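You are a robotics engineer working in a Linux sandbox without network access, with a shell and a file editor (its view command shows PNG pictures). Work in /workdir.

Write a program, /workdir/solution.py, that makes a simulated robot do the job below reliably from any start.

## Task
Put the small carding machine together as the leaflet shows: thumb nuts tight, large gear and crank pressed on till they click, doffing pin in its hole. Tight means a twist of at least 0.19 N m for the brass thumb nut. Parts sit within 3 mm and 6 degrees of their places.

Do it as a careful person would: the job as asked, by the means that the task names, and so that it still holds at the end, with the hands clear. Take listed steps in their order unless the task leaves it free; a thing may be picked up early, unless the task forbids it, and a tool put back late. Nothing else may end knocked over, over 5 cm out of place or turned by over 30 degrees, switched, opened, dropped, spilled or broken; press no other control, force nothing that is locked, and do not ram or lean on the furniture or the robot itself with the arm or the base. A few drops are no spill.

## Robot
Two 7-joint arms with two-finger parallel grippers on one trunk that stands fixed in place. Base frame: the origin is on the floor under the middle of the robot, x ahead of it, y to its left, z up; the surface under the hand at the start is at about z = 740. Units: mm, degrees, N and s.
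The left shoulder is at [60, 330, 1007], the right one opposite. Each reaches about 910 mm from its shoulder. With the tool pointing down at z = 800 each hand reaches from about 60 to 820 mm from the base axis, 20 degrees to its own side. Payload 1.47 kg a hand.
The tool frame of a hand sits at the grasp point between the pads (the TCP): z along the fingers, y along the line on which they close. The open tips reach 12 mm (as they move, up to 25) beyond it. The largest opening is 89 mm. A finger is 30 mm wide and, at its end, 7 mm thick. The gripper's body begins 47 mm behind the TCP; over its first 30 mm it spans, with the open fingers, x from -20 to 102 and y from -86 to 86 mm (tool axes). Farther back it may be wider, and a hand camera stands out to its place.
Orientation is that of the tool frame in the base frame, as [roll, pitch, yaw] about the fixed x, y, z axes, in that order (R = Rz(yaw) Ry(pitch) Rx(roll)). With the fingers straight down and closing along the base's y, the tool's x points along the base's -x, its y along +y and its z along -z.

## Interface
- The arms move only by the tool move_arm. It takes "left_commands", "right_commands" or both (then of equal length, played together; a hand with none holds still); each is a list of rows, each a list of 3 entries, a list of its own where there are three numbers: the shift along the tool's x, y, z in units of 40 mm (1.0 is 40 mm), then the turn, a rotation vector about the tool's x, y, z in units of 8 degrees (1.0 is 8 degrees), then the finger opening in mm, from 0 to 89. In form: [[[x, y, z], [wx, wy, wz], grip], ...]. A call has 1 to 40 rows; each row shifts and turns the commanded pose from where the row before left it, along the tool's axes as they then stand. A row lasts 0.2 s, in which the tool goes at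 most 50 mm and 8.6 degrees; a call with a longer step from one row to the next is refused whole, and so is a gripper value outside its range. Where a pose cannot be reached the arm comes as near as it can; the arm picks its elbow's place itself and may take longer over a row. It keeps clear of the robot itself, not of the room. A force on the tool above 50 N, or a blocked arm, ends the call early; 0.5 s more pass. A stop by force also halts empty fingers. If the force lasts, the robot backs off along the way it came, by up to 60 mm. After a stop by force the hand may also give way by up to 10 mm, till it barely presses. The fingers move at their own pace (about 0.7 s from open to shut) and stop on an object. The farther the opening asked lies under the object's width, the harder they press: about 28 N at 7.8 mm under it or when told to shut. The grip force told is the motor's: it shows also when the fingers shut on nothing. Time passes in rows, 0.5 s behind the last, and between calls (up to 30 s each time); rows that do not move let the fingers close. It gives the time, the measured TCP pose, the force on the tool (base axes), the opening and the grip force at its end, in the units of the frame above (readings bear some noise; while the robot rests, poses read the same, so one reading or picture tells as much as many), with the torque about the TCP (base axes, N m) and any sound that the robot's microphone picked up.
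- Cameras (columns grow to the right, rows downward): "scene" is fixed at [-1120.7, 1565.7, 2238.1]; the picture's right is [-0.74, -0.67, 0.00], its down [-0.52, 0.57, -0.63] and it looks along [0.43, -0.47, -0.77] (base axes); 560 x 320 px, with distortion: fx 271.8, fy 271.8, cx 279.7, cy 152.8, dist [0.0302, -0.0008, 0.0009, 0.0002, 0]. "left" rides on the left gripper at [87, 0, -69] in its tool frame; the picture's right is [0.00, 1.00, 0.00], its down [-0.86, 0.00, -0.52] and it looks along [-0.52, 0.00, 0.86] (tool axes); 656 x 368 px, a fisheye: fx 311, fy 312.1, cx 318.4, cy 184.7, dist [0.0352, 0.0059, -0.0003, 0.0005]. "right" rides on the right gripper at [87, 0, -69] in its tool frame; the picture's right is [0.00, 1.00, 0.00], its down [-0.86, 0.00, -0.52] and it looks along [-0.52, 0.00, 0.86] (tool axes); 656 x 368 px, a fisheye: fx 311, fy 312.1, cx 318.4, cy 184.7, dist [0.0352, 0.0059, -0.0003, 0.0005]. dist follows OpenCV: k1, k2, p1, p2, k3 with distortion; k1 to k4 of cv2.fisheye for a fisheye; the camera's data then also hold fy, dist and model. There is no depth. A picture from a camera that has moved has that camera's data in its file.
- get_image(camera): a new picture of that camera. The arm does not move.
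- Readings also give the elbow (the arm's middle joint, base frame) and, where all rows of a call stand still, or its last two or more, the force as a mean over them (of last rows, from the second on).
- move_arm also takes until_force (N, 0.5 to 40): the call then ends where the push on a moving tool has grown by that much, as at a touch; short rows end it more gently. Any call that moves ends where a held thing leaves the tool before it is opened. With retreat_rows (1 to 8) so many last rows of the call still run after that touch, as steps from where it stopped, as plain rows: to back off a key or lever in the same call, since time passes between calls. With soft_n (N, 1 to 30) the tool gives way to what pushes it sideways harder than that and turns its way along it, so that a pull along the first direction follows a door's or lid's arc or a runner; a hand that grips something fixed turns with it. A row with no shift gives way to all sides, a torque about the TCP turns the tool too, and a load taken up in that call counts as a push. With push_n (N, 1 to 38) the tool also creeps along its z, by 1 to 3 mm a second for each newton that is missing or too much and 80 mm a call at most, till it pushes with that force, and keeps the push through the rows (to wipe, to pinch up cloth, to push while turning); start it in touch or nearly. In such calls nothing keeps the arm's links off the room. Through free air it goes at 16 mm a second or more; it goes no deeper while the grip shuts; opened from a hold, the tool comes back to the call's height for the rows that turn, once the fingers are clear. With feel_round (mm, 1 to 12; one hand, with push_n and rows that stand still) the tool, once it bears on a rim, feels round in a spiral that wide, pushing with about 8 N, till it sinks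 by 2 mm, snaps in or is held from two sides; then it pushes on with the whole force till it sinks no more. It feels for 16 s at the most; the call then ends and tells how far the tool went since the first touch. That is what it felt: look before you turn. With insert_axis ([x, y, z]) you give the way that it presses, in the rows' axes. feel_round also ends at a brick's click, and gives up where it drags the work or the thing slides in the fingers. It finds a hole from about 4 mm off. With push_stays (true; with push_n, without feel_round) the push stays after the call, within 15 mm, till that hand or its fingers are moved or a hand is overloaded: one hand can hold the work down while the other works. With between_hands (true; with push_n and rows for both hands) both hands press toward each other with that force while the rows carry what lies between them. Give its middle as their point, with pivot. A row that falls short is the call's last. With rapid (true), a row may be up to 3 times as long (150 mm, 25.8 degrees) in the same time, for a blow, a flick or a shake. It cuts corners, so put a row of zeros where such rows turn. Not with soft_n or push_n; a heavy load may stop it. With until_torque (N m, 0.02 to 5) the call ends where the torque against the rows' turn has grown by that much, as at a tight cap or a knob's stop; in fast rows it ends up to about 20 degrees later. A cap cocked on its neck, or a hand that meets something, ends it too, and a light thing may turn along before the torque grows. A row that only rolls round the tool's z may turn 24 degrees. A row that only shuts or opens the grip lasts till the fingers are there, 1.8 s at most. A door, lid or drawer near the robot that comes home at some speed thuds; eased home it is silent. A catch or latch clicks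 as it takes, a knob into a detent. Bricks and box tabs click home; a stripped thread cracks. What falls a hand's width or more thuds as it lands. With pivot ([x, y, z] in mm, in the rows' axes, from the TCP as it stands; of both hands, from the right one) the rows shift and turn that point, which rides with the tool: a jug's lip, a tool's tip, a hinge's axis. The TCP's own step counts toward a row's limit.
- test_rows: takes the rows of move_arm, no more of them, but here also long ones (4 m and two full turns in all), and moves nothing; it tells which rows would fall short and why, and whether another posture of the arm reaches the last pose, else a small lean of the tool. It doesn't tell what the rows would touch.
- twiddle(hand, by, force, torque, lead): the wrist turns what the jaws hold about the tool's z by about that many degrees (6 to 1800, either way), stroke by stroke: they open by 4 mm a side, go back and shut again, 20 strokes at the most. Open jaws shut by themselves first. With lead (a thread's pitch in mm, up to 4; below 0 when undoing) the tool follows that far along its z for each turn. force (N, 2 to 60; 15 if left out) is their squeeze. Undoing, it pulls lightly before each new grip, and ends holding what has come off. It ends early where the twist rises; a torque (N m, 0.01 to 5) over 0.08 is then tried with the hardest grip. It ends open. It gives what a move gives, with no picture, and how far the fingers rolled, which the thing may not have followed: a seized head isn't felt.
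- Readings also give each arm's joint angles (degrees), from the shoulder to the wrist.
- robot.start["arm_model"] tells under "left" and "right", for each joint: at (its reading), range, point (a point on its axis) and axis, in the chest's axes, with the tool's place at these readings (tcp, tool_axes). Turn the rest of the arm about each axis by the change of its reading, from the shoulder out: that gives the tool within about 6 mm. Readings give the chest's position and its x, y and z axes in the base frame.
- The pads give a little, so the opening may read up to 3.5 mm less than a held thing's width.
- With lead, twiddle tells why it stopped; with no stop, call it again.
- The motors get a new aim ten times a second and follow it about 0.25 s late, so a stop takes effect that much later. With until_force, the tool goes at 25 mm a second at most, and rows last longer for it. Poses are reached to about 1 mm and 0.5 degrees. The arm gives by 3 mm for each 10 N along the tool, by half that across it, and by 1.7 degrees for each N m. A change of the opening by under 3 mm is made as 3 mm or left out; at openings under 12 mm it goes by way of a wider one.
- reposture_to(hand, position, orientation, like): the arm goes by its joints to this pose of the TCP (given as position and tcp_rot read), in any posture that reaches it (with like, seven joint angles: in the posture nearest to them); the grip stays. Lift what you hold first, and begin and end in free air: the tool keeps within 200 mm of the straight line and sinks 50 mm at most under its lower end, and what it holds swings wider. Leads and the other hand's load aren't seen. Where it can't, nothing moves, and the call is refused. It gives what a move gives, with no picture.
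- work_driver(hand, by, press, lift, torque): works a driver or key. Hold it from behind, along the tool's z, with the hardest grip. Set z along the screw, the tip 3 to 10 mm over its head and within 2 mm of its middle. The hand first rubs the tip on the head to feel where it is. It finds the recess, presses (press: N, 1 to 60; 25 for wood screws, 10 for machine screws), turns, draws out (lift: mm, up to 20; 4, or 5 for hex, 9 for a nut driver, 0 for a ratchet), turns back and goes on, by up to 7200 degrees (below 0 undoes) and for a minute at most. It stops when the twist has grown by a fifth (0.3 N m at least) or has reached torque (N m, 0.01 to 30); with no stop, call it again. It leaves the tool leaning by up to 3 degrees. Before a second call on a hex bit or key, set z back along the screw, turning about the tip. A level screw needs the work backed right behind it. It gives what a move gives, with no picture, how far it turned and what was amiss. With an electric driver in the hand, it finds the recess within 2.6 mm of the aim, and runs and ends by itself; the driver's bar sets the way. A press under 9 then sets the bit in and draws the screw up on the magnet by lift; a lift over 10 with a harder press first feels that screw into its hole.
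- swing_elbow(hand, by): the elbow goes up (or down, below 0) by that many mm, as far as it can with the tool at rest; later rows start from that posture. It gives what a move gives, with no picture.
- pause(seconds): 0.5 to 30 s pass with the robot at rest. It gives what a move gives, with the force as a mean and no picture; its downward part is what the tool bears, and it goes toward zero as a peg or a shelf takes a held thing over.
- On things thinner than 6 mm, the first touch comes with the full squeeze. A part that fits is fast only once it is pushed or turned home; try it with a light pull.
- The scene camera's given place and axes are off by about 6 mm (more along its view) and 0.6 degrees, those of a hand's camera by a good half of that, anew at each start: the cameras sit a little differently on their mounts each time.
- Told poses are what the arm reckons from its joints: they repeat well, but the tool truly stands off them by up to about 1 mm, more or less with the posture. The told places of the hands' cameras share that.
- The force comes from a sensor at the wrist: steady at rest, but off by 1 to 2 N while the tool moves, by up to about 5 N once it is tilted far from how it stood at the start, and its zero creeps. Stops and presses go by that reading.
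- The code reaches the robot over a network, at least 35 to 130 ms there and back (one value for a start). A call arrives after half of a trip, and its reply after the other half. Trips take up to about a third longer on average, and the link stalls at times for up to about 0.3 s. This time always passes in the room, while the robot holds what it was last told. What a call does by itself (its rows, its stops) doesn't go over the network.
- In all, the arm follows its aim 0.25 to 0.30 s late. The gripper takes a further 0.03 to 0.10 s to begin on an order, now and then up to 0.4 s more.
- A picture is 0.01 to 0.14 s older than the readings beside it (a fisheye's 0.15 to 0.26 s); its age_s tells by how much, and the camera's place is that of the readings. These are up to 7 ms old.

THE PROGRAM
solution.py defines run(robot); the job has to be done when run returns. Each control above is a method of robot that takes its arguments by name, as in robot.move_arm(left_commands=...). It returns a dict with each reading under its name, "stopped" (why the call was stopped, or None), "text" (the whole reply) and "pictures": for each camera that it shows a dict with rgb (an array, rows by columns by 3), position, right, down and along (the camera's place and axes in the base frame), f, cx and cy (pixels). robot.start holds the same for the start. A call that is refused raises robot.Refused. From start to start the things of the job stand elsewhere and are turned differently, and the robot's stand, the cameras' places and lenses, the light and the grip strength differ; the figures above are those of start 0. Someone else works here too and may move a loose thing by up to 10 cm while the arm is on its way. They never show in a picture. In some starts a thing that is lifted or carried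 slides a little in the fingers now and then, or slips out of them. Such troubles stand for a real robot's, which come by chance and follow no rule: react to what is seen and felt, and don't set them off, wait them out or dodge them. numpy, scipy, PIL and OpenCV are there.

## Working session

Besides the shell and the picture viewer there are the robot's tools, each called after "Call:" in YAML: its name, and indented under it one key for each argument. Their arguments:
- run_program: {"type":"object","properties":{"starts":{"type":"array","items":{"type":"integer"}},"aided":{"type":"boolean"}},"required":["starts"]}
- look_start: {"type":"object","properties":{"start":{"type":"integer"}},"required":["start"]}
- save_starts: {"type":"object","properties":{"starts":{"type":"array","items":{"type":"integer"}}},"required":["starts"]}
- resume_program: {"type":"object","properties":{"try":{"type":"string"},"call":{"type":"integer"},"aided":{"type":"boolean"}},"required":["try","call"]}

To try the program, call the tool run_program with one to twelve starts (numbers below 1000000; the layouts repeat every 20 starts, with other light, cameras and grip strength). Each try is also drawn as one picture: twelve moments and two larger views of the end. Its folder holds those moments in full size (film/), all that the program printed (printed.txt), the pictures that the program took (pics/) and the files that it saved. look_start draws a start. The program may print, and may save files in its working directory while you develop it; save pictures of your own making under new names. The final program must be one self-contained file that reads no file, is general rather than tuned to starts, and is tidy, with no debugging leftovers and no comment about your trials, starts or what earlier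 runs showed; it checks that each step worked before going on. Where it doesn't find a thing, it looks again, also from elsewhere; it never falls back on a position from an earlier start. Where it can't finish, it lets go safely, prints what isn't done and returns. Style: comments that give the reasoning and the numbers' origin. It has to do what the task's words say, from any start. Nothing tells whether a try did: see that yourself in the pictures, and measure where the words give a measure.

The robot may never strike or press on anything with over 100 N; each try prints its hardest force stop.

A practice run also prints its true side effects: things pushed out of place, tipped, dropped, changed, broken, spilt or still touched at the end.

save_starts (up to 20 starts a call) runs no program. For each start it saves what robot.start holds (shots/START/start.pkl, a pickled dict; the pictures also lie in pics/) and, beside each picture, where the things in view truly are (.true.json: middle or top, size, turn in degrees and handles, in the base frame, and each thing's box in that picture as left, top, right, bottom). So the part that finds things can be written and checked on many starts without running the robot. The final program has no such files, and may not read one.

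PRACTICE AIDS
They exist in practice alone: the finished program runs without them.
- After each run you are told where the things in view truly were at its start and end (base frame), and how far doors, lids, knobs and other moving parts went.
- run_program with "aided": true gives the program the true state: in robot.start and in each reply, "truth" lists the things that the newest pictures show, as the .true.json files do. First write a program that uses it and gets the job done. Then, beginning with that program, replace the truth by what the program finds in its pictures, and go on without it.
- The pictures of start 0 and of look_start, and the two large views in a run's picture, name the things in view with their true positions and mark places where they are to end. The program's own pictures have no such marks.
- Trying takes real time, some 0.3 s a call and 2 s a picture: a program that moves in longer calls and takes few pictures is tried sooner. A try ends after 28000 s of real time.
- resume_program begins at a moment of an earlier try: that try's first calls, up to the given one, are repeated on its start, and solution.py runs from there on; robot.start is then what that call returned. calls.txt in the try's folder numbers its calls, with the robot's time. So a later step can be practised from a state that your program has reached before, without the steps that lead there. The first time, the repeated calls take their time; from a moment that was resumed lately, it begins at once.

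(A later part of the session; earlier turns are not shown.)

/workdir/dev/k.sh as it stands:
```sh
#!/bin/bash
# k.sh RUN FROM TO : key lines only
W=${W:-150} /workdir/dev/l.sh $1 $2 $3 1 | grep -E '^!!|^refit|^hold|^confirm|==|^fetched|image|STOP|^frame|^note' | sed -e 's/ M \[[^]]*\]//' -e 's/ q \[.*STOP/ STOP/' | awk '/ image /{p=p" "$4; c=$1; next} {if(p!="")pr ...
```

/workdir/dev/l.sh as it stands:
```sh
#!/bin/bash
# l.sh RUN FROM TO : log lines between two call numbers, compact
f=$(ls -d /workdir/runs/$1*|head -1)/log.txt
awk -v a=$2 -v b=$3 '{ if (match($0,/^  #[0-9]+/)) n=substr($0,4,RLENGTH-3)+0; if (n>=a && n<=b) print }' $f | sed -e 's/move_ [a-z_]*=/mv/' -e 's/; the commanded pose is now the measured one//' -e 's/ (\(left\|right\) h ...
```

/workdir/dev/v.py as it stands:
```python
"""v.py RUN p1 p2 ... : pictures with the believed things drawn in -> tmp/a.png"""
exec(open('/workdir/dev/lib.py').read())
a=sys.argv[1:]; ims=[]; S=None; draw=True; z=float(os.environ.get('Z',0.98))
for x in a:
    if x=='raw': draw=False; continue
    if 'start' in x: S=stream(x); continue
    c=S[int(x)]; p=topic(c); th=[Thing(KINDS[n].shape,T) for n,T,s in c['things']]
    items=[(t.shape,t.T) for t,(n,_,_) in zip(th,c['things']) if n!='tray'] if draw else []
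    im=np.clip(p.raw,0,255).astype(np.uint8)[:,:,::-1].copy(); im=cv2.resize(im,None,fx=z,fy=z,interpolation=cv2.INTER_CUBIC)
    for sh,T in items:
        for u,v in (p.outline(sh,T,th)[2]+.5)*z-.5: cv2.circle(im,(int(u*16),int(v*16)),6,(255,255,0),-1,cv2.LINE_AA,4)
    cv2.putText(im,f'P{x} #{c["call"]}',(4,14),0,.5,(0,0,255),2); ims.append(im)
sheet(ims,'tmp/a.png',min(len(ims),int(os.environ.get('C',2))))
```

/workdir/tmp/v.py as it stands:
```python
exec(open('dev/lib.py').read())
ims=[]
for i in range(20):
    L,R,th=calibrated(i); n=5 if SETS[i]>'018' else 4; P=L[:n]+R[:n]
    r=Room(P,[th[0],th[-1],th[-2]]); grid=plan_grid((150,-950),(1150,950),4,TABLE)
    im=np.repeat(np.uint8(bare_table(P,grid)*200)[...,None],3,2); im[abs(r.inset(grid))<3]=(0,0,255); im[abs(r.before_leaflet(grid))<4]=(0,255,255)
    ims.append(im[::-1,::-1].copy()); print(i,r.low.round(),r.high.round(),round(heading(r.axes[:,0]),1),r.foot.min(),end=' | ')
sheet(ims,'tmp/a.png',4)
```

```bash
cd /workdir && W=200 dev/l.sh 028_start162 386 400 1 | sed -e 's/ q \[.*STOP/ STOP/' -e 's/ q \[.*//' ; dev/k.sh 028_start162 411 470 | cut -c1-160; for s in 163 164 166 167 169 170 171 172 176; do a=$(grep '== STEP 7' runs/028_start$s/log.txt | awk '{print $6}'); b=$(grep '== STEP 8' runs/028_start$s/log.txt | awk '{print $6}'); echo $s $((b-a)) $(dev/l.sh 028_start$s $a $b | grep -A1 'touch' | grep rel | sed 's/ *rel //' | cut -d, -f1-3 | tr '\n' ' '); done
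```

```text
  #386 t619 r mv3 [525,-269.6,800.9] [-164.9,1.2,6.2] F [-0.3,0.3,0.5] M [-0.06,-0.05,-0.01] w 19.2 0
  #387 t621 r mv7 until_f=5 [523.5,-264.1,779.6] [-164.9,1.1,6.2] F [-0.4,0.3,0.7] M [-0.07,-0.07,-0.01] w 19.2 0
  #388 t623 r mv2 [523.4,-264.1,779.6] [-164.9,1.1,6.3] F [-0.3,0.4,0.9] M [-0.06,-0.07,0.03] w 7.6 28.2
  #389 t625 r mv9 until_f=15 [523.3,-264.6,814] [-164.9,1.4,6.2] F [-0.1,0.6,-1.2] M [-0.13,0.13,-0.01] w 7.6 27.5
fetched roller right final True tilt 15.16 goal <[503.2,86.1,818] hx-5.5 z[-0.096,-0.995,0]>
  #390 t627 r mv4 [522.5,-263.6,946.1] [-165.1,1.3,6.1] F [-0.2,0.4,-1.1] M [-0.11,0.11,0] w 7.6 28
  #391 t628 r repos [512.7,-172.7,945.5] [-170.1,-1.4,33.7] F [-0.2,0.7,-1.4] M [-0.17,0.08,0.01] w 7.6 27.4
  #392 t629 r repos [504.6,-95.4,944.9] [-174.8,-1.9,57] F [-0.3,0.2,-1.5] M [-0.16,0.03,-0.01] w 7.6 28
  #393 t630 r repos [495.4,-4.6,945] [179.9,0.1,84.5] F [-0.1,0.5,-1.9] M [-0.23,-0.01,-0.01] w 7.6 27.6
  #394 t632 r mv5 [493.4,-4.6,885] [179.9,-0.1,84.5] F [-0.1,0.5,-0.8] M [-0.21,-0.02,-0.02] w 7.6 27.4
  #395 image right P67 None
hold roller [0.13,0.04,-0.04] [-0,-8.03,0.11] agree [0.39,0.5] frame 0.37
  #396 t634 r mv5 [494.4,-7.4,866.6] [-179.7,-7.9,84.7] F [-0.1,0.6,-0.7] M [-0.25,0,-0.01] w 7.6 27.1
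     rel [-0,-0.1,36.5,-0.1,0.3,0.1]
  #397 t635 r mv14 until_f=3.5 [494.8,-7.1,862.4] [-179.7,-8.1,84.7] F [-0.4,0.4,1.2] M [-0.14,-0.04,0.01] w 7.6 27.8 STOP 5: touch
     rel [0.3,0.3,32.6,0.1,0.3,0.1]
  #398 t637 r mv4 [493.9,-6.2,865.2] [179.9,-7.9,84.7] F [0.1,0.6,-1.2] M [-0.23,0.03,-0.01] w 7.6 28.4
     rel [-0.5,1,35.1,-0.1,-0.1,0.1]
  #399 t638 r mv13 until_f=3.5 [494.6,-5.6,862.2] [179.8,-8.1,84.7] F [-0.1,0.6,0.8] M [-0.14,0,0] w 7.6 28 STOP 4: touch
     rel [0.2,1.8,32.4,0.1,-0.2,0]
  #400 t640 r mv4 [493.3,-9.2,864.9] [179.9,-7.9,84.7] F [-0.2,0.7,-1.1] M [-0.27,-0.01,-0.02] w 7.6 27.9
     rel [-0.8,-2,34.8,-0.1,-0.1,0.1]
(#429 P68 P69) frame right True <[522.2,84.6,740] hx-5.6 z[0,0,1]> by [0,0.3,0,0,-0,-0.1] w 0.7
(#437 P70 P71) refit roller True <[615.9,-251,768.5] hx-83.1 z[-0.992,-0.12,0.022]> by [3.2,-3,15.8,1,-7.9,-1.4] w 0.4 [0.41,0.37]
(#441 P72) refit roller True <[614,-251.4,765.2] hx-83.8 z[-0.994,-0.108,0.021]> by [-1.9,-0.5,-3.3,0,-0,-0.7] w 0.4 [0.42,0.32,0.43]
fetched roller right final True tilt 14.98 goal <[503.2,86.4,818] hx-5.6 z[-0.097,-0.995,0]>
(#450 P73) hold roller [-0.06,-0.02,-0.17] [-0,0.05,-0] agree [0.37,0.41] frame 0.17
(#462 P74) hold roller [-0.44,0.13,0.35] [0,-10.73,0.06] agree [0.4,0.6] frame 0.18
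163 33
164 70
166 35
167 35
169 34
170 37
171 34
172 34
176 99 [0.6,0.7,34.9
```

```bash
cd /workdir && C=2 Z=0.9 python3 dev/v.py 028_start162 66 67 73 74; W=200 dev/l.sh 028_start162 440 475 1 | sed -e 's/ q \[.*STOP/ STOP/' -e 's/ q \[.*//' | cut -c1-150
```

```text
  #440 t724 r mv5 [525,-245.8,829.4] [165.1,1.3,6.9] F [-0.1,0.5,0.6] M [-0.05,-0.02,0] w 19.9 0
  #441 image right P72 None
refit roller True <[614,-251.4,765.2] hx-83.8 z[-0.994,-0.108,0.021]> by [-1.9,-0.5,-3.3,0,-0,-0.7] w 0.4 [0.42,0.32,0.43]
  #442 t726 r mv4 [523.2,-252.2,803.2] [164.6,1.2,6.3] F [-0.4,0.4,0.6] M [-0.04,-0.06,0.02] w 19.9 0.1
  #443 t728 r mv7 until_f=5 [523,-256.6,782.3] [165.1,1.3,6.3] F [-0.1,0.4,0.6] M [-0.01,-0.01,0] w 19.9 0.1
  #444 t729 r mv2 [523.1,-257,782.5] [165.1,1.3,6.2] F [0,0.1,0.8] M [-0.08,-0.04,-0.05] w 7.9 27.9
  #445 t732 r mv9 until_f=15 [523.6,-257.1,816.9] [165.1,1.6,6.3] F [-0.6,0.3,-1] M [-0.02,0.06,0.01] w 7.6 28.1
fetched roller right final True tilt 14.98 goal <[503.2,86.4,818] hx-5.6 z[-0.097,-0.995,0]>
  #446 t734 r mv4 [522.8,-257.1,949.4] [165.1,1.6,6.3] F [-0.3,0.5,-1.2] M [-0.03,0.11,0.01] w 7.6 27.9
  #447 t735 r repos [507.1,-118.2,948.9] [173.7,3.4,49.3] F [-0.5,0,-1.2] M [-0.1,0.03,0.01] w 7.6 27.9
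  #448 t737 r repos [494.2,-5.5,949.5] [-180,-0.1,84.4] F [-0.7,0.6,-1.1] M [-0.23,-0.03,0.02] w 7.6 27.7
  #449 t740 r mv6 [494.8,-3.4,888.1] [179.8,0,84.4] F [-0.4,0.5,-1.1] M [-0.22,-0.04,0.01] w 7.6 28.5
  #450 image right P73 None
hold roller [-0.06,-0.02,-0.17] [-0,0.05,-0] agree [0.37,0.41] frame 0.17
  #451 t742 r mv5 [494.6,-4.5,870.2] [-179.9,-0.2,84.4] F [-0.2,0.9,0.5] M [0.09,-0.05,0.01] w 7.6 28.5
     rel [0.2,0,37,0.3,0.1,-0]
  #452 t743 r mv14 until_f=3.5 [494.9,-4.3,867.2] [-179.9,-0.1,84.4] F [-0.3,0.1,1.3] M [0.04,-0.05,0.01] w 7.6 27.8 STOP 5: touch
     rel [0.5,0.3,33.8,0.2,0.1,-0]
  #453 t745 r mv4 [493.2,-3.3,869.7] [-179.9,0.5,84.6] F [0.2,0.1,-0.8] M [-0.07,-0.08,-0.1] w 7.6 28.1
     rel [-1.6,0.9,35.3,-0.4,0.1,0.2]
  #454 t746 r mv14 until_f=3.5 [494.2,-2.3,866.7] [-179.9,0.2,84.6] F [0,0.4,0.4] M [0.06,-0.09,-0.04] w 7.6 27.6 STOP 4: touch
     rel [-0.7,2.1,32.8,-0.1,0.1,0.2]
  #455 t748 r mv5 [493.7,-7.5,869.1] [179.9,0.2,84.2] F [-1,0.2,-0.8] M [-0.18,-0.07,0.05] w 7.6 28.2
     rel [-0,-3.1,35.2,-0.1,-0.1,-0.2]
  #456 t749 r mv13 until_f=3.5 [494.2,-5.4,867.1] [179.8,0,84.2] F [0.3,1.7,0.8] M [-0.13,-0.09,0.01] w 7.6 27.1 STOP 4: touch
     rel [0.3,-0.9,33.5,0.1,-0.2,-0.2]
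  #457 t751 r mv5 [494.3,-3,869.5] [-179.7,0.4,84.7] F [-0.4,0.6,-1.4] M [-0.23,-0.06,-0.01] w 7.6 27.9
     rel [-0.8,1.3,35.3,-0.3,0.3,0.3]
  #458 t752 r mv13 until_f=3.5 [494.7,-1.7,866.3] [-179.9,0,84.5] F [0.6,0.3,0.5] M [-0.07,-0.12,-0.06] w 7.6 28.1 STOP 5: touch
     rel [-0.1,2.8,32.7,0.1,0.1,0.1]
  #459 t754 r mv6 [494,-8.8,868.2] [-179.8,0.2,84.6] F [-0.5,0.6,-0.9] M [-0.22,-0.05,0] w 7.6 27.9
     rel [-0.3,-4.4,34.3,-0.1,0.2,0.2]
  #460 t756 r mv13 until_f=3.5 [494.9,-8.2,867.8] [-179.9,0,84.6] F [0.1,0.4,1.1] M [-0.11,-0.04,-0.02] w 7.6 28.4 STOP 4: touch
     rel [0.6,-3.7,34.2,0.1,0.1,0.2]
  #461 t757 r mv3 [493.7,-8.5,888.1] [-179.8,0.2,84.6] F [-0.3,0.3,-1.2] M [-0.18,-0.03,-0.01] w 7.6 27.8
  #462 image right P74 None
hold roller [-0.44,0.13,0.35] [0,-10.73,0.06] agree [0.4,0.6] frame 0.18
  #463 t759 r mv5 [494.5,-7.8,869.3] [179.7,-10.9,84.6] F [-0.6,0.1,-1.2] M [-0.18,-0.08,-0.02] w 7.6 27.7
     rel [0.5,0.1,35.9,0.2,-0.3,0]
  #464 t761 r mv13 until_f=3.5 [493.7,-7.6,860.1] [179.8,-11,84.6] F [-0.1,-0.2,0.2] M [-0.11,-0.06,-0.03] w 7.6 27.6 STOP 8: touch
     rel [-0.3,0.2,26.9,0.3,-0.2,0.1]
  #465 t762 r mv4 [494.2,-6.1,862.2] [179.8,-10.4,84.6] F [-0.3,0.2,-1.1] M [-0.2,-0.03,-0.01] w 7.6 27.5
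     rel [0,1.6,28,-0.3,-0.2,0.1]
  #466 t764 r mv10 until_f=3.5 [494.6,-5.9,859.7] [179.9,-10.5,84.6] F [-1.1,0.5,0.9] M [0.04,-0.12,0.01] w 7.6 27.9 STOP 5: touch
     rel [0.3,1.9,25.7,-0.2,-0.1,0.1]
  #467 t766 r mv5 [493.6,-9.7,863] [-180,-10.7,84.5] F [-0.2,0.5,-1.3] M [-0.23,-0.03,-0.01] w 7.6 27.8
     rel [-0.2,-2,29.3,0,0,-0]
  #468 t767 r mv10 until_f=3.5 [494.3,-9.3,860.3] [-180,-10.8,84.5] F [-0.3,0.7,0.8] M [-0.14,-0.02,-0.01] w 7.6 27.9 STOP 5: touch
     rel [0.5,-1.5,26.8,0.1,0,-0]
  #469 t769 r mv5 [493.5,-5.6,862.3] [-180,-10.7,84.5] F [-0.2,0.3,-0.9] M [-0.23,-0.02,-0.01] w 7.6 27.5
     rel [-0.7,2.1,28.6,0,0,-0]
  #470 t772 r mv10 until_f=3.5 [494.3,-4.2,846.3] [-180,-10.7,84.5] F [-0.4,0.2,-1] M [-0.19,-0.04,-0.01] w 7.6 27.8
     rel [-0,3.6,12.6,0,0,-0]
  #471 t774 r mv9 until_f=5.6 [496,-4.8,834.7] [-179.7,-10.9,84.3] F [1.2,1,-0.8] M [-0.1,-0.09,0.07] w 7.6 27.7 STOP 9: touch
     rel [1.9,3.2,1.3,0.2,0.3,-0.2]
  #472 t775 r mv2 [495.9,-4.7,836] [-179.7,-10.9,84.3] F [-0.4,0.2,0.6] M [-0.04,-0.06,0] w 13.2 0
  #473 t777 r mv5 [495,-13.6,879.6] [-179.7,-10.9,84.3] F [-0.3,0.3,0.4] M [-0.04,-0.05,-0.01] w 13.2 0.1
  #474 t778 r repos [499.3,32.9,916.7] [-179.4,-5.6,81] F [0,0.5,0.8] M [-0.08,0,0] w 13.2 0.1
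  #475 t779 r repos [501.2,55.5,934.9] [-180,-2.8,79.6] F [-0.5,0.8,0.4] M [-0.1,-0.07,-0.02] w 13.2 0
```

View /workdir/tmp/a.png

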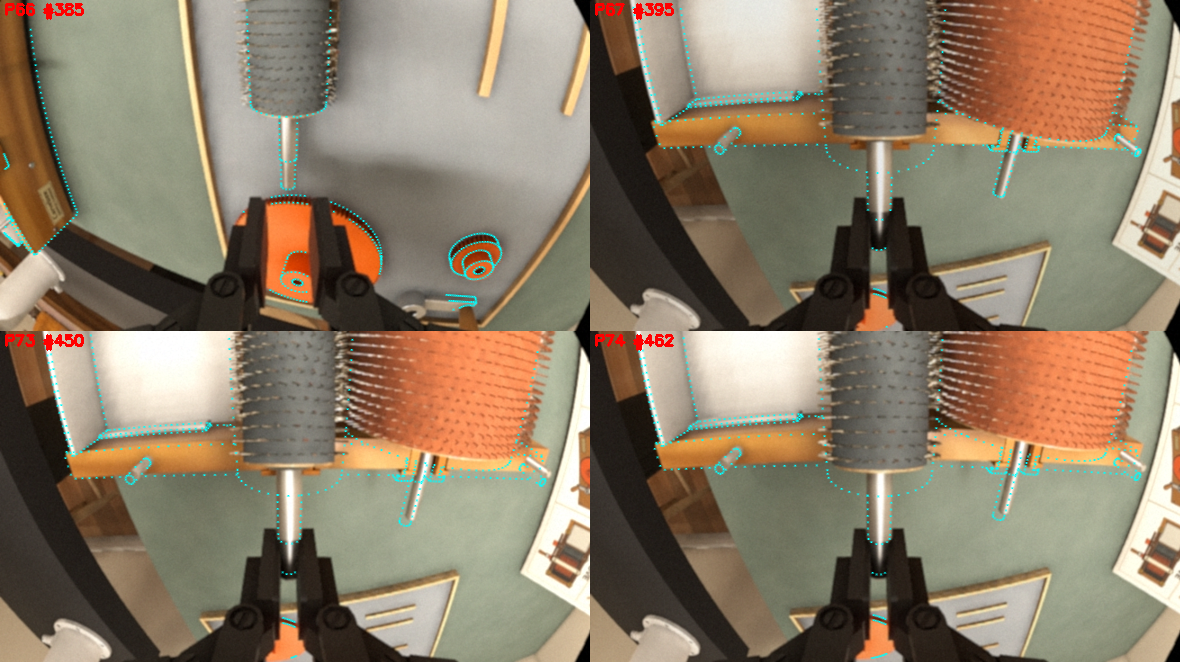

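```bash
cd /workdir && f(){ W=330 dev/l.sh $1 $2 $3 1 | sed -e 's/ q \[.*STOP/ STOP/' -e 's/ q \[[^]]*\] ely -*[0-9]*//' | grep -v image | cut -c1-200; echo; }; f 028_start164 376 386; f 028_start176 462 474; f 028_start165 393 398; for s in 163 164 166 167 169 170 171 172 176; do echo $s $(grep 'hold roller' runs/028_start$s/log.txt | awk '{print $4,$6}') $(grep -B1 'fetched roller' runs/028_start$s/log.txt | grep -o ' w [0-9.]* [0-9.]*'); done
```

```text
refit roller True <[650.6,-434,767] hx-94.6 z[-0.997,0.081,-0]> by [-0.3,0.1,-0.2,0,0.4,-0.5] w 0.48 [0.48,0.39]
  #377 t577 r repos [605,-437,882] [-173.2,1.4,-26.6] F [0.1,-0.2,0.6] M [0.02,0,0] w 13.1 0
  #378 t578 r repos [558.9,-441.1,882.2] [-164.9,0.1,-4.5] F [0.1,-0.7,0.4] M [0.08,0.02,-0.01] w 13.1 0.1
  #379 t580 r mv6 [558.4,-442.2,821.5] [-164.9,0.1,-4.6] F [-0.1,-0.5,0.4] M [0.08,-0.02,-0.01] w 19.2 0
refit roller True <[650.4,-434.1,766.3] hx-94.6 z[-0.997,0.08,-0]> by [-0.2,-0.1,-0.7,0,0,0] w 0.47 [0.48,0.34,0.42]
  #381 t581 r mv3 [559.2,-435,798.7] [-165.4,0,-4.6] F [-0.2,-0.5,0.6] M [0.06,-0.04,-0.01] w 19.2 0.1
  #382 t583 r mv7 until_f=5 [560.1,-429.8,778] [-165,0,-4.6] F [-0.2,-0.8,0.3] M [0.12,-0.04,0] w 19.2 0.1
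  #383 t584 r mv2 [559.4,-429.8,778] [-164.8,-0.5,-4.6] F [0.3,-0.3,0.1] M [0.06,0.03,-0.01] w 7.6 27.7
  #384 t587 r mv9 until_f=15 [560.1,-430,812.5] [-164.9,0,-4.7] F [-0.2,-0.6,-1.4] M [0.07,0.11,-0.01] w 7.6 28
fetched roller right final True tilt 15.1 goal <[504.9,-63.1,818] hx-4.8 z[-0.084,-0.997,-0]>
  #385 t588 r mv4 [559,-430.7,943.4] [-164.9,-0.4,-4.7] F [-0.2,-0.7,0.2] M [0.1,-0.03,-0.02] w 0 21 STOP 4: the held thing left the tool
!! Trying again,as the right arm did not get through: stopped in row 4: the held thing left the tool.
  #386 t590 r mv2 [559.1,-430.7,943.5] [-164.9,-0.4,-4.7] F [-0.3,-0.5,0.3] M [0.06,-0.04,-0.02] w 12 0.1

  #462 t718 r repos [645.3,-401.2,882.8] [-172.6,-0.7,17] F [0.7,-0.6,0] M [0.09,0.1,0.01] w 13.1 0.1
  #463 t719 r repos [603.7,-410.8,882.6] [-165.2,0,4.7] F [0.7,-0.5,-0.3] M [0.08,0.1,0.02] w 13.1 0
  #464 t721 r mv5 [604.3,-411.8,823.4] [-164.9,0.1,4.6] F [0.6,-0.5,-0.1] M [0.08,0.08,0] w 19.2 0
refit roller True <[693.9,-389.2,768.7] hx-85.3 z[-0.997,-0.081,0]> by [0.1,0.1,0.3,0,-0,-0.1] w 0.41 [0.4,0.35,0.39]
  #466 t722 r mv3 [604.2,-404.9,801] [-164.9,0.1,4.7] F [0.7,-0.6,-0.2] M [0.09,0.09,0.02] w 19.2 0.1
  #467 t724 r mv7 until_f=5 [604.1,-400.2,780.1] [-164.9,0,4.7] F [0.7,-0.8,-0.1] M [0.12,0.1,0.03] w 19.2 0.1
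  #468 t725 r mv2 [604.1,-400.3,780.1] [-164.9,0,4.7] F [0.7,-0.9,0] M [0.11,0.1,0.03] w 9.6 27.9
  #469 t727 r mv9 until_f=15 [603.5,-401.1,815.2] [-165,-0.2,4.8] F [1.1,-1.3,-1.3] M [0.03,0.17,-0.09] w 9.6 27.8
fetched roller right final True tilt 15 goal <[541.9,-23.2,818] hx-0.4 z[-0.008,-1,0]>
  #470 t730 r mv4 [603.9,-400.6,944.9] [-165,-0.1,5] F [0.6,-0.6,-1.8] M [0.04,0.16,0] w 7.7 27.9
  #471 t731 r repos [581.1,-296.5,945.2] [-170.2,-2.8,35.5] F [0.4,-0.3,-2.2] M [-0.01,0.11,0] w 7.7 27.8
  #472 t732 r repos [561.8,-205,945.3] [-175.6,-2.5,62.8] F [0.6,-0.5,-1.8] M [-0.01,0.12,0] w 7.7 28.4
  #473 t733 r repos [546.1,-125.4,948.6] [-179.6,-0.6,85.9] F [0.1,-1.4,-0.2] M [0.19,0,-0.01] w 0 20.8 stopped: the held thing left the tool
!! Trying again,as the right arm did not get through: stopped: the held thing left the tool.
  #474 t734 r mv2 [545.6,-125,949.4] [-179.7,-0.6,86] F [0.3,-1,0.1] M [0.1,0.04,-0.01] w 12.2 0.1

refit roller True <[565.2,-178.5,766.2] hx-79.4 z[-0.983,-0.184,0.02]> by [0,0.1,0,0,-0,-0.1] w 0.44 [0.4,0.47,0.38]
  #394 t599 r mv3 [477.8,-203.3,801] [-165.4,1.2,10.8] F [0,-0.1,0.8] M [-0.01,0,0.01] w 19.3 0.1
  #395 t601 r mv7 until_f=5 [476.1,-198,779.2] [-164.9,1.2,10.7] F [0,0.1,0.5] M [-0.04,-0.01,0.01] w 19.3 0.1
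  #396 t603 r mv2 [477.1,-198.4,779.5] [-164.8,1.1,10.7] F [-0.7,0.7,1.4] M [-0.02,-0.03,0.14] w 7.6 27.8
  #397 t604 r mv9 until_f=15 [476.8,-199.4,811.4] [-164.9,1,10.4] F [0,0,0.5] M [-0.02,-0.01,0.01] w 0 21.5 STOP 8: the held thing left the tool
!! Trying again,as the roller has left the fingers.
  #398 t606 r mv2 [476.8,-199.5,811.4] [-164.9,1.1,10.4] F [0.2,0,0.4] M [-0.02,0.02,0.02] w 12.1 0.1

163 [0.02,-8.77,0.25] [0.38,0.6] w 7.6 28.6
164 [0.0,-6.63,0.01] [0.45,0.69] w 7.6 28.0 w 7.6 28.0
166 [-0.0,-6.97,0.05] [0.39,0.63] w 7.6 27.8
167 [0.01,-4.57,0.04] [0.43,0.68] w 7.7 27.6
169 [-0.02,-3.6,-0.02] [0.51,0.7] w 7.6 27.9
170 [0.01,-10.53,-0.03] [0.43,0.63] w 7.6 27.8
171 [0.0,-9.39,-0.0] [0.39,0.71] w 7.6 27.9
172 [-0.0,-5.45,-0.04] [0.44,0.67] w 7.6 27.7
176 [0.01,-0.02,0.11] [0.37,0.4] [-0.01,-9.89,0.22] [0.43,0.49] w 9.6 27.8 w 42.9 27.8 w 7.7 28.0
```

```bash
cd /workdir && f(){ W=400 dev/l.sh $1 $2 $3 1 | sed -e 's/ q \[.*STOP/ STOP/' -e 's/ q \[[^]]*\] ely -*[0-9]*//' | cut -c1-230; echo; }; f 028_start164 626 640; grep -h -i "above 50\|over 50\|force on the tool" runs/028_start164/log.txt | cut -c1-330; f 028_start167 172 179;  f 028_start168 209 215; dev/k.sh 028_start176 435 470
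```

```text
  #626 t1404 l mv2 [398.1,295.8,841.3] [180,-0.1,29.2] F [-1.8,-1.4,-1.2] M [0.22,-0.25,-0.01] w 38.8 0.1
  #627 image left P109 None
refit nut True <[397.4,295.6,746.8] hx-0.1 z[0.108,-0.002,0.994]> by [-0.2,-0.4,0.6,-0.7,1.8,-0.1] w 0.47 [0.42,0.5]
  #628 t1415 l repos [406.2,295.1,841.4] [-174,1.6,74.9] F [-1.8,-0.6,-1.3] M [0.09,-0.23,0] w 38.8 0.1
  #629 t1417 l mv3 [405.1,295.8,824.1] [-173.9,1.6,74.9] F [-2,-1.4,-1.3] M [0.21,-0.26,-0.04] w 38.8 0
  #630 image left P110 None
refit nut True <[397.5,295.6,746.5] hx-0.1 z[0.087,0.001,0.996]> by [0.1,-0,-0.3,-0.2,-1.2,0] w 0.51 [0.41,0.5,0.6]
  #631 t1418 l mv3 [402.1,295.5,801.5] [-175.2,1.1,74.9] F [-1.7,-1.6,-1.5] M [0.24,-0.22,-0.03] w 38.8 0.1
  #632 t1420 l mv7 until_f=5 [401,295.1,778.7] [-175.3,1.6,74.9] F [-1.9,-1.5,-1.1] M [0.22,-0.24,-0.03] w 38.8 0.1
  #633 t1421 l mv2 [401.1,295,778.7] [-175.3,1.6,74.9] F [-1.8,-1.5,-1] M [0.2,-0.28,-0.03] w 26.4 27.8
  #634 t1422 l mv9 until_f=15 [400.5,294.8,789] [-175.3,1.6,74.9] F [-1.9,-1.1,-1.5] M [0.17,-0.25,-0.02] w 26.8 0.1 STOP 4: the force on the tool passed its limit at 50 N (the readings are from after the stop)
!! Trying again,as the nut is stuck.
  #635 t1423 l mv10 until_f=15 [401.8,294.9,793.5] [-175.5,1.6,74.8] F [-1.6,-1.2,-1.4] M [0.17,-0.21,-0.03] w 0 23 STOP 2: touch
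!! Trying again,as the nut has left the fingers.
  #636 t1424 l mv2 [400.6,295,793.5] [-175.5,1.6,74.8] F [-1.8,-1.3,-1.3] M [0.19,-0.23,-0.02] w 12 0
  #637 t1427 l mv11 until_f=10 [404.2,295.5,838.6] [-175.5,1.6,74.9] F [-2.1,-1.6,-1.1] M [0.23,-0.28,-0.03] w 12 0
  #638 t1428 l repos [435.2,200.9,867.3] [-176.9,1.5,67] F [-1.6,-1.4,-1.1] M [0.21,-0.2,-0.02] w 12 0.1
  #639 t1430 l repos [465.7,108.2,896.8] [-177.7,1.1,59.4] F [-1.2,-1.6,-0.9] M [0.23,-0.14,-0.03] w 12 0.1
  #640 t1430 l repos [488.1,41.8,916.3] [-178.6,0.5,53.6] F [-2,-1.3,-1.9] M [0.2,-0.29,-0.02] w 12 0.1

  #634 t1422 l move_ left_co=9 until_f=15 [400.5,294.8,789.0] [-175.3,1.6,74.9] F [-1.9,-1.1,-1.5] M [0.17,-0.25,-0.02] w 26.8 0.1 q [-1,0,7,151,1,35,79] ely 325 STOP 4 (left hand): the force on the tool passed its limit at 50 N (the readings are from after the stop); the commanded pose is now the measured one
  #172 t260 l repos [388.8,365.7,845.2] [-180,0.1,51.8] F [0.2,0,-0.1] M [0,0.02,0] w 30.4 0.1
  #173 t262 l mv3 [387.6,367,826.6] [-179.9,0.1,51.8] F [0.3,-0.2,-0.2] M [0.02,0.05,0] w 36.4 0.1
  #174 image left P32 None
refit block True <[388.3,366.4,746.5] hx51.9 z[-0,-0,1]> by [-0.1,0,-0.1,0,-0,0.1] w 0.57 [0.58,0.53,0.53]
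  #175 t263 l mv3 [388.7,366.5,803.5] [-180,0.1,51.8] F [0.1,-0.2,-0.2] M [0.03,0.01,-0.01] w 36.4 0.1
  #176 t265 l mv7 until_f=5 [388.1,366.2,781] [179.7,-0.4,51.8] F [-0.1,-0.1,-0.2] M [0.01,-0.02,0] w 36.4 0
  #177 t266 l mv2 [389.1,365.7,781.2] [179.7,-0.4,51.9] F [0.5,-0.3,-0.5] M [0.04,0,0.02] w 24.8 27.7
  #178 t268 l mv9 until_f=15 [388.5,365.4,816.2] [179.7,-0.5,51.9] F [0,0,0] M [-0.01,0,-0.01] w 0 20.9 STOP 9: the held thing left the tool
!! Trying again,as the block has left the fingers.
  #179 t270 l mv2 [388.6,365.4,816.2] [179.7,-0.4,51.9] F [-0.1,-0.1,0] M [-0.01,-0.02,-0.01] w 11.9 0.1

  #209 image left P38 None
refit block True <[368.3,329.9,745.3] hx90.8 z[-0,-0,1]> by [-0,-0,-0,0,-0,-0.1] w 0.54 [0.5,0.45,0.61]
  #210 t343 l mv3 [367.6,330.2,802.3] [-180,-0.3,90.8] F [0,0.5,0.1] M [-0.08,-0.01,0.01] w 36.4 0
  #211 t345 l mv7 until_f=5 [369,329.4,780.1] [-179.8,0.4,90.8] F [0.1,0.1,0.4] M [-0.04,0.02,0.01] w 36.4 0.1
  #212 t346 l mv2 [369,329.4,780.3] [-179.9,0.4,90.8] F [0.2,0.5,0.1] M [-0.08,0.03,0.01] w 24.8 27.4
  #213 t348 l mv9 until_f=15 [368.5,330.2,815.5] [-179.9,0.4,90.8] F [0.4,0.4,-0.8] M [-0.05,0.05,0] w 24.8 28
fetched block left final True tilt 0.41 goal <[448.2,-23.3,802.2] hx5 z[0,-0,1]>
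  #214 t350 l mv3 [368.4,330,884] [-179.9,0.4,90.8] F [0.5,0.2,0.2] M [-0.03,0.06,0] w 0 20.6 STOP 3: the held thing left the tool
!! Trying again,as the left arm did not get through: stopped in row 3: the held thing left the tool.
  #215 t351 l mv2 [368.3,330,883.8] [-179.8,0.4,90.8] F [0.1,0.4,-0.1] M [-0.06,0.01,0] w 12 0.2

(#452 P68 P69) confirm drum [-0.1,0.2,0.3,-0.3,0,-0.2] w 0.39
confirm drum [-1,1.1,0.4,0.4,0,-0.2] w 0.46
== STEP 7 roller call 452 real 929 cpu 82
(#461 P70 P71) refit roller True <[693.8,-389.3,768.4] hx-85.3 z[-0.997,-0.082,0]> by [0.5,0.3,1.5,-0,0.2,0.1] w 0.42 [0.44,0.34]
(#465 P72) refit roller True <[693.9,-389.2,768.7] hx-85.3 z[-0.997,-0.081,0]> by [0.1,0.1,0.3,0,-0,-0.1] w 0.41 [0.4,0.35,0.39]
fetched roller right final True tilt 15 goal <[541.9,-23.2,818] hx-0.4 z[-0.008,-1,0]>
```

```bash
cd /workdir && dev/k.sh 028_start164 636 690 | cut -c1-160; C=3 Z=0.8 python3 dev/v.py 028_start164 raw 108 109 110 113 116 118
```

```text
(#647 P111 P112) frame left True <[523.4,-65,740] hx-5.1 z[-0,-0,1]> by [0.1,0.1,0,-0,0,-0.2] w 0.69
(#660 P113 P114 P115) refit nut True <[397.5,296.5,745.3] hx84.2 z[-0,0,1]> by [-2.5,1.4,5.3,-0,-0,84.2] w 0.55 [0.54,0.59,0.41]
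(#666 P116 P117) refit nut True <[396.1,295.9,746.4] hx84.3 z[0.104,0.018,0.994]> by [-1.4,-0.6,1.1,-1,6,-0] w 0.52 [0.61,0.42]
(#669 P118) refit nut True <[396.1,296,746.2] hx84.2 z[0.096,0.007,0.995]> by [0,0.1,-0.3,0.6,-0.4,-0.1] w 0.53 [0.61,0.42,0.52]
fetched nut left final False tilt 5.79 goal <[450,-235,740] hx30 z[0,0,1]>
```

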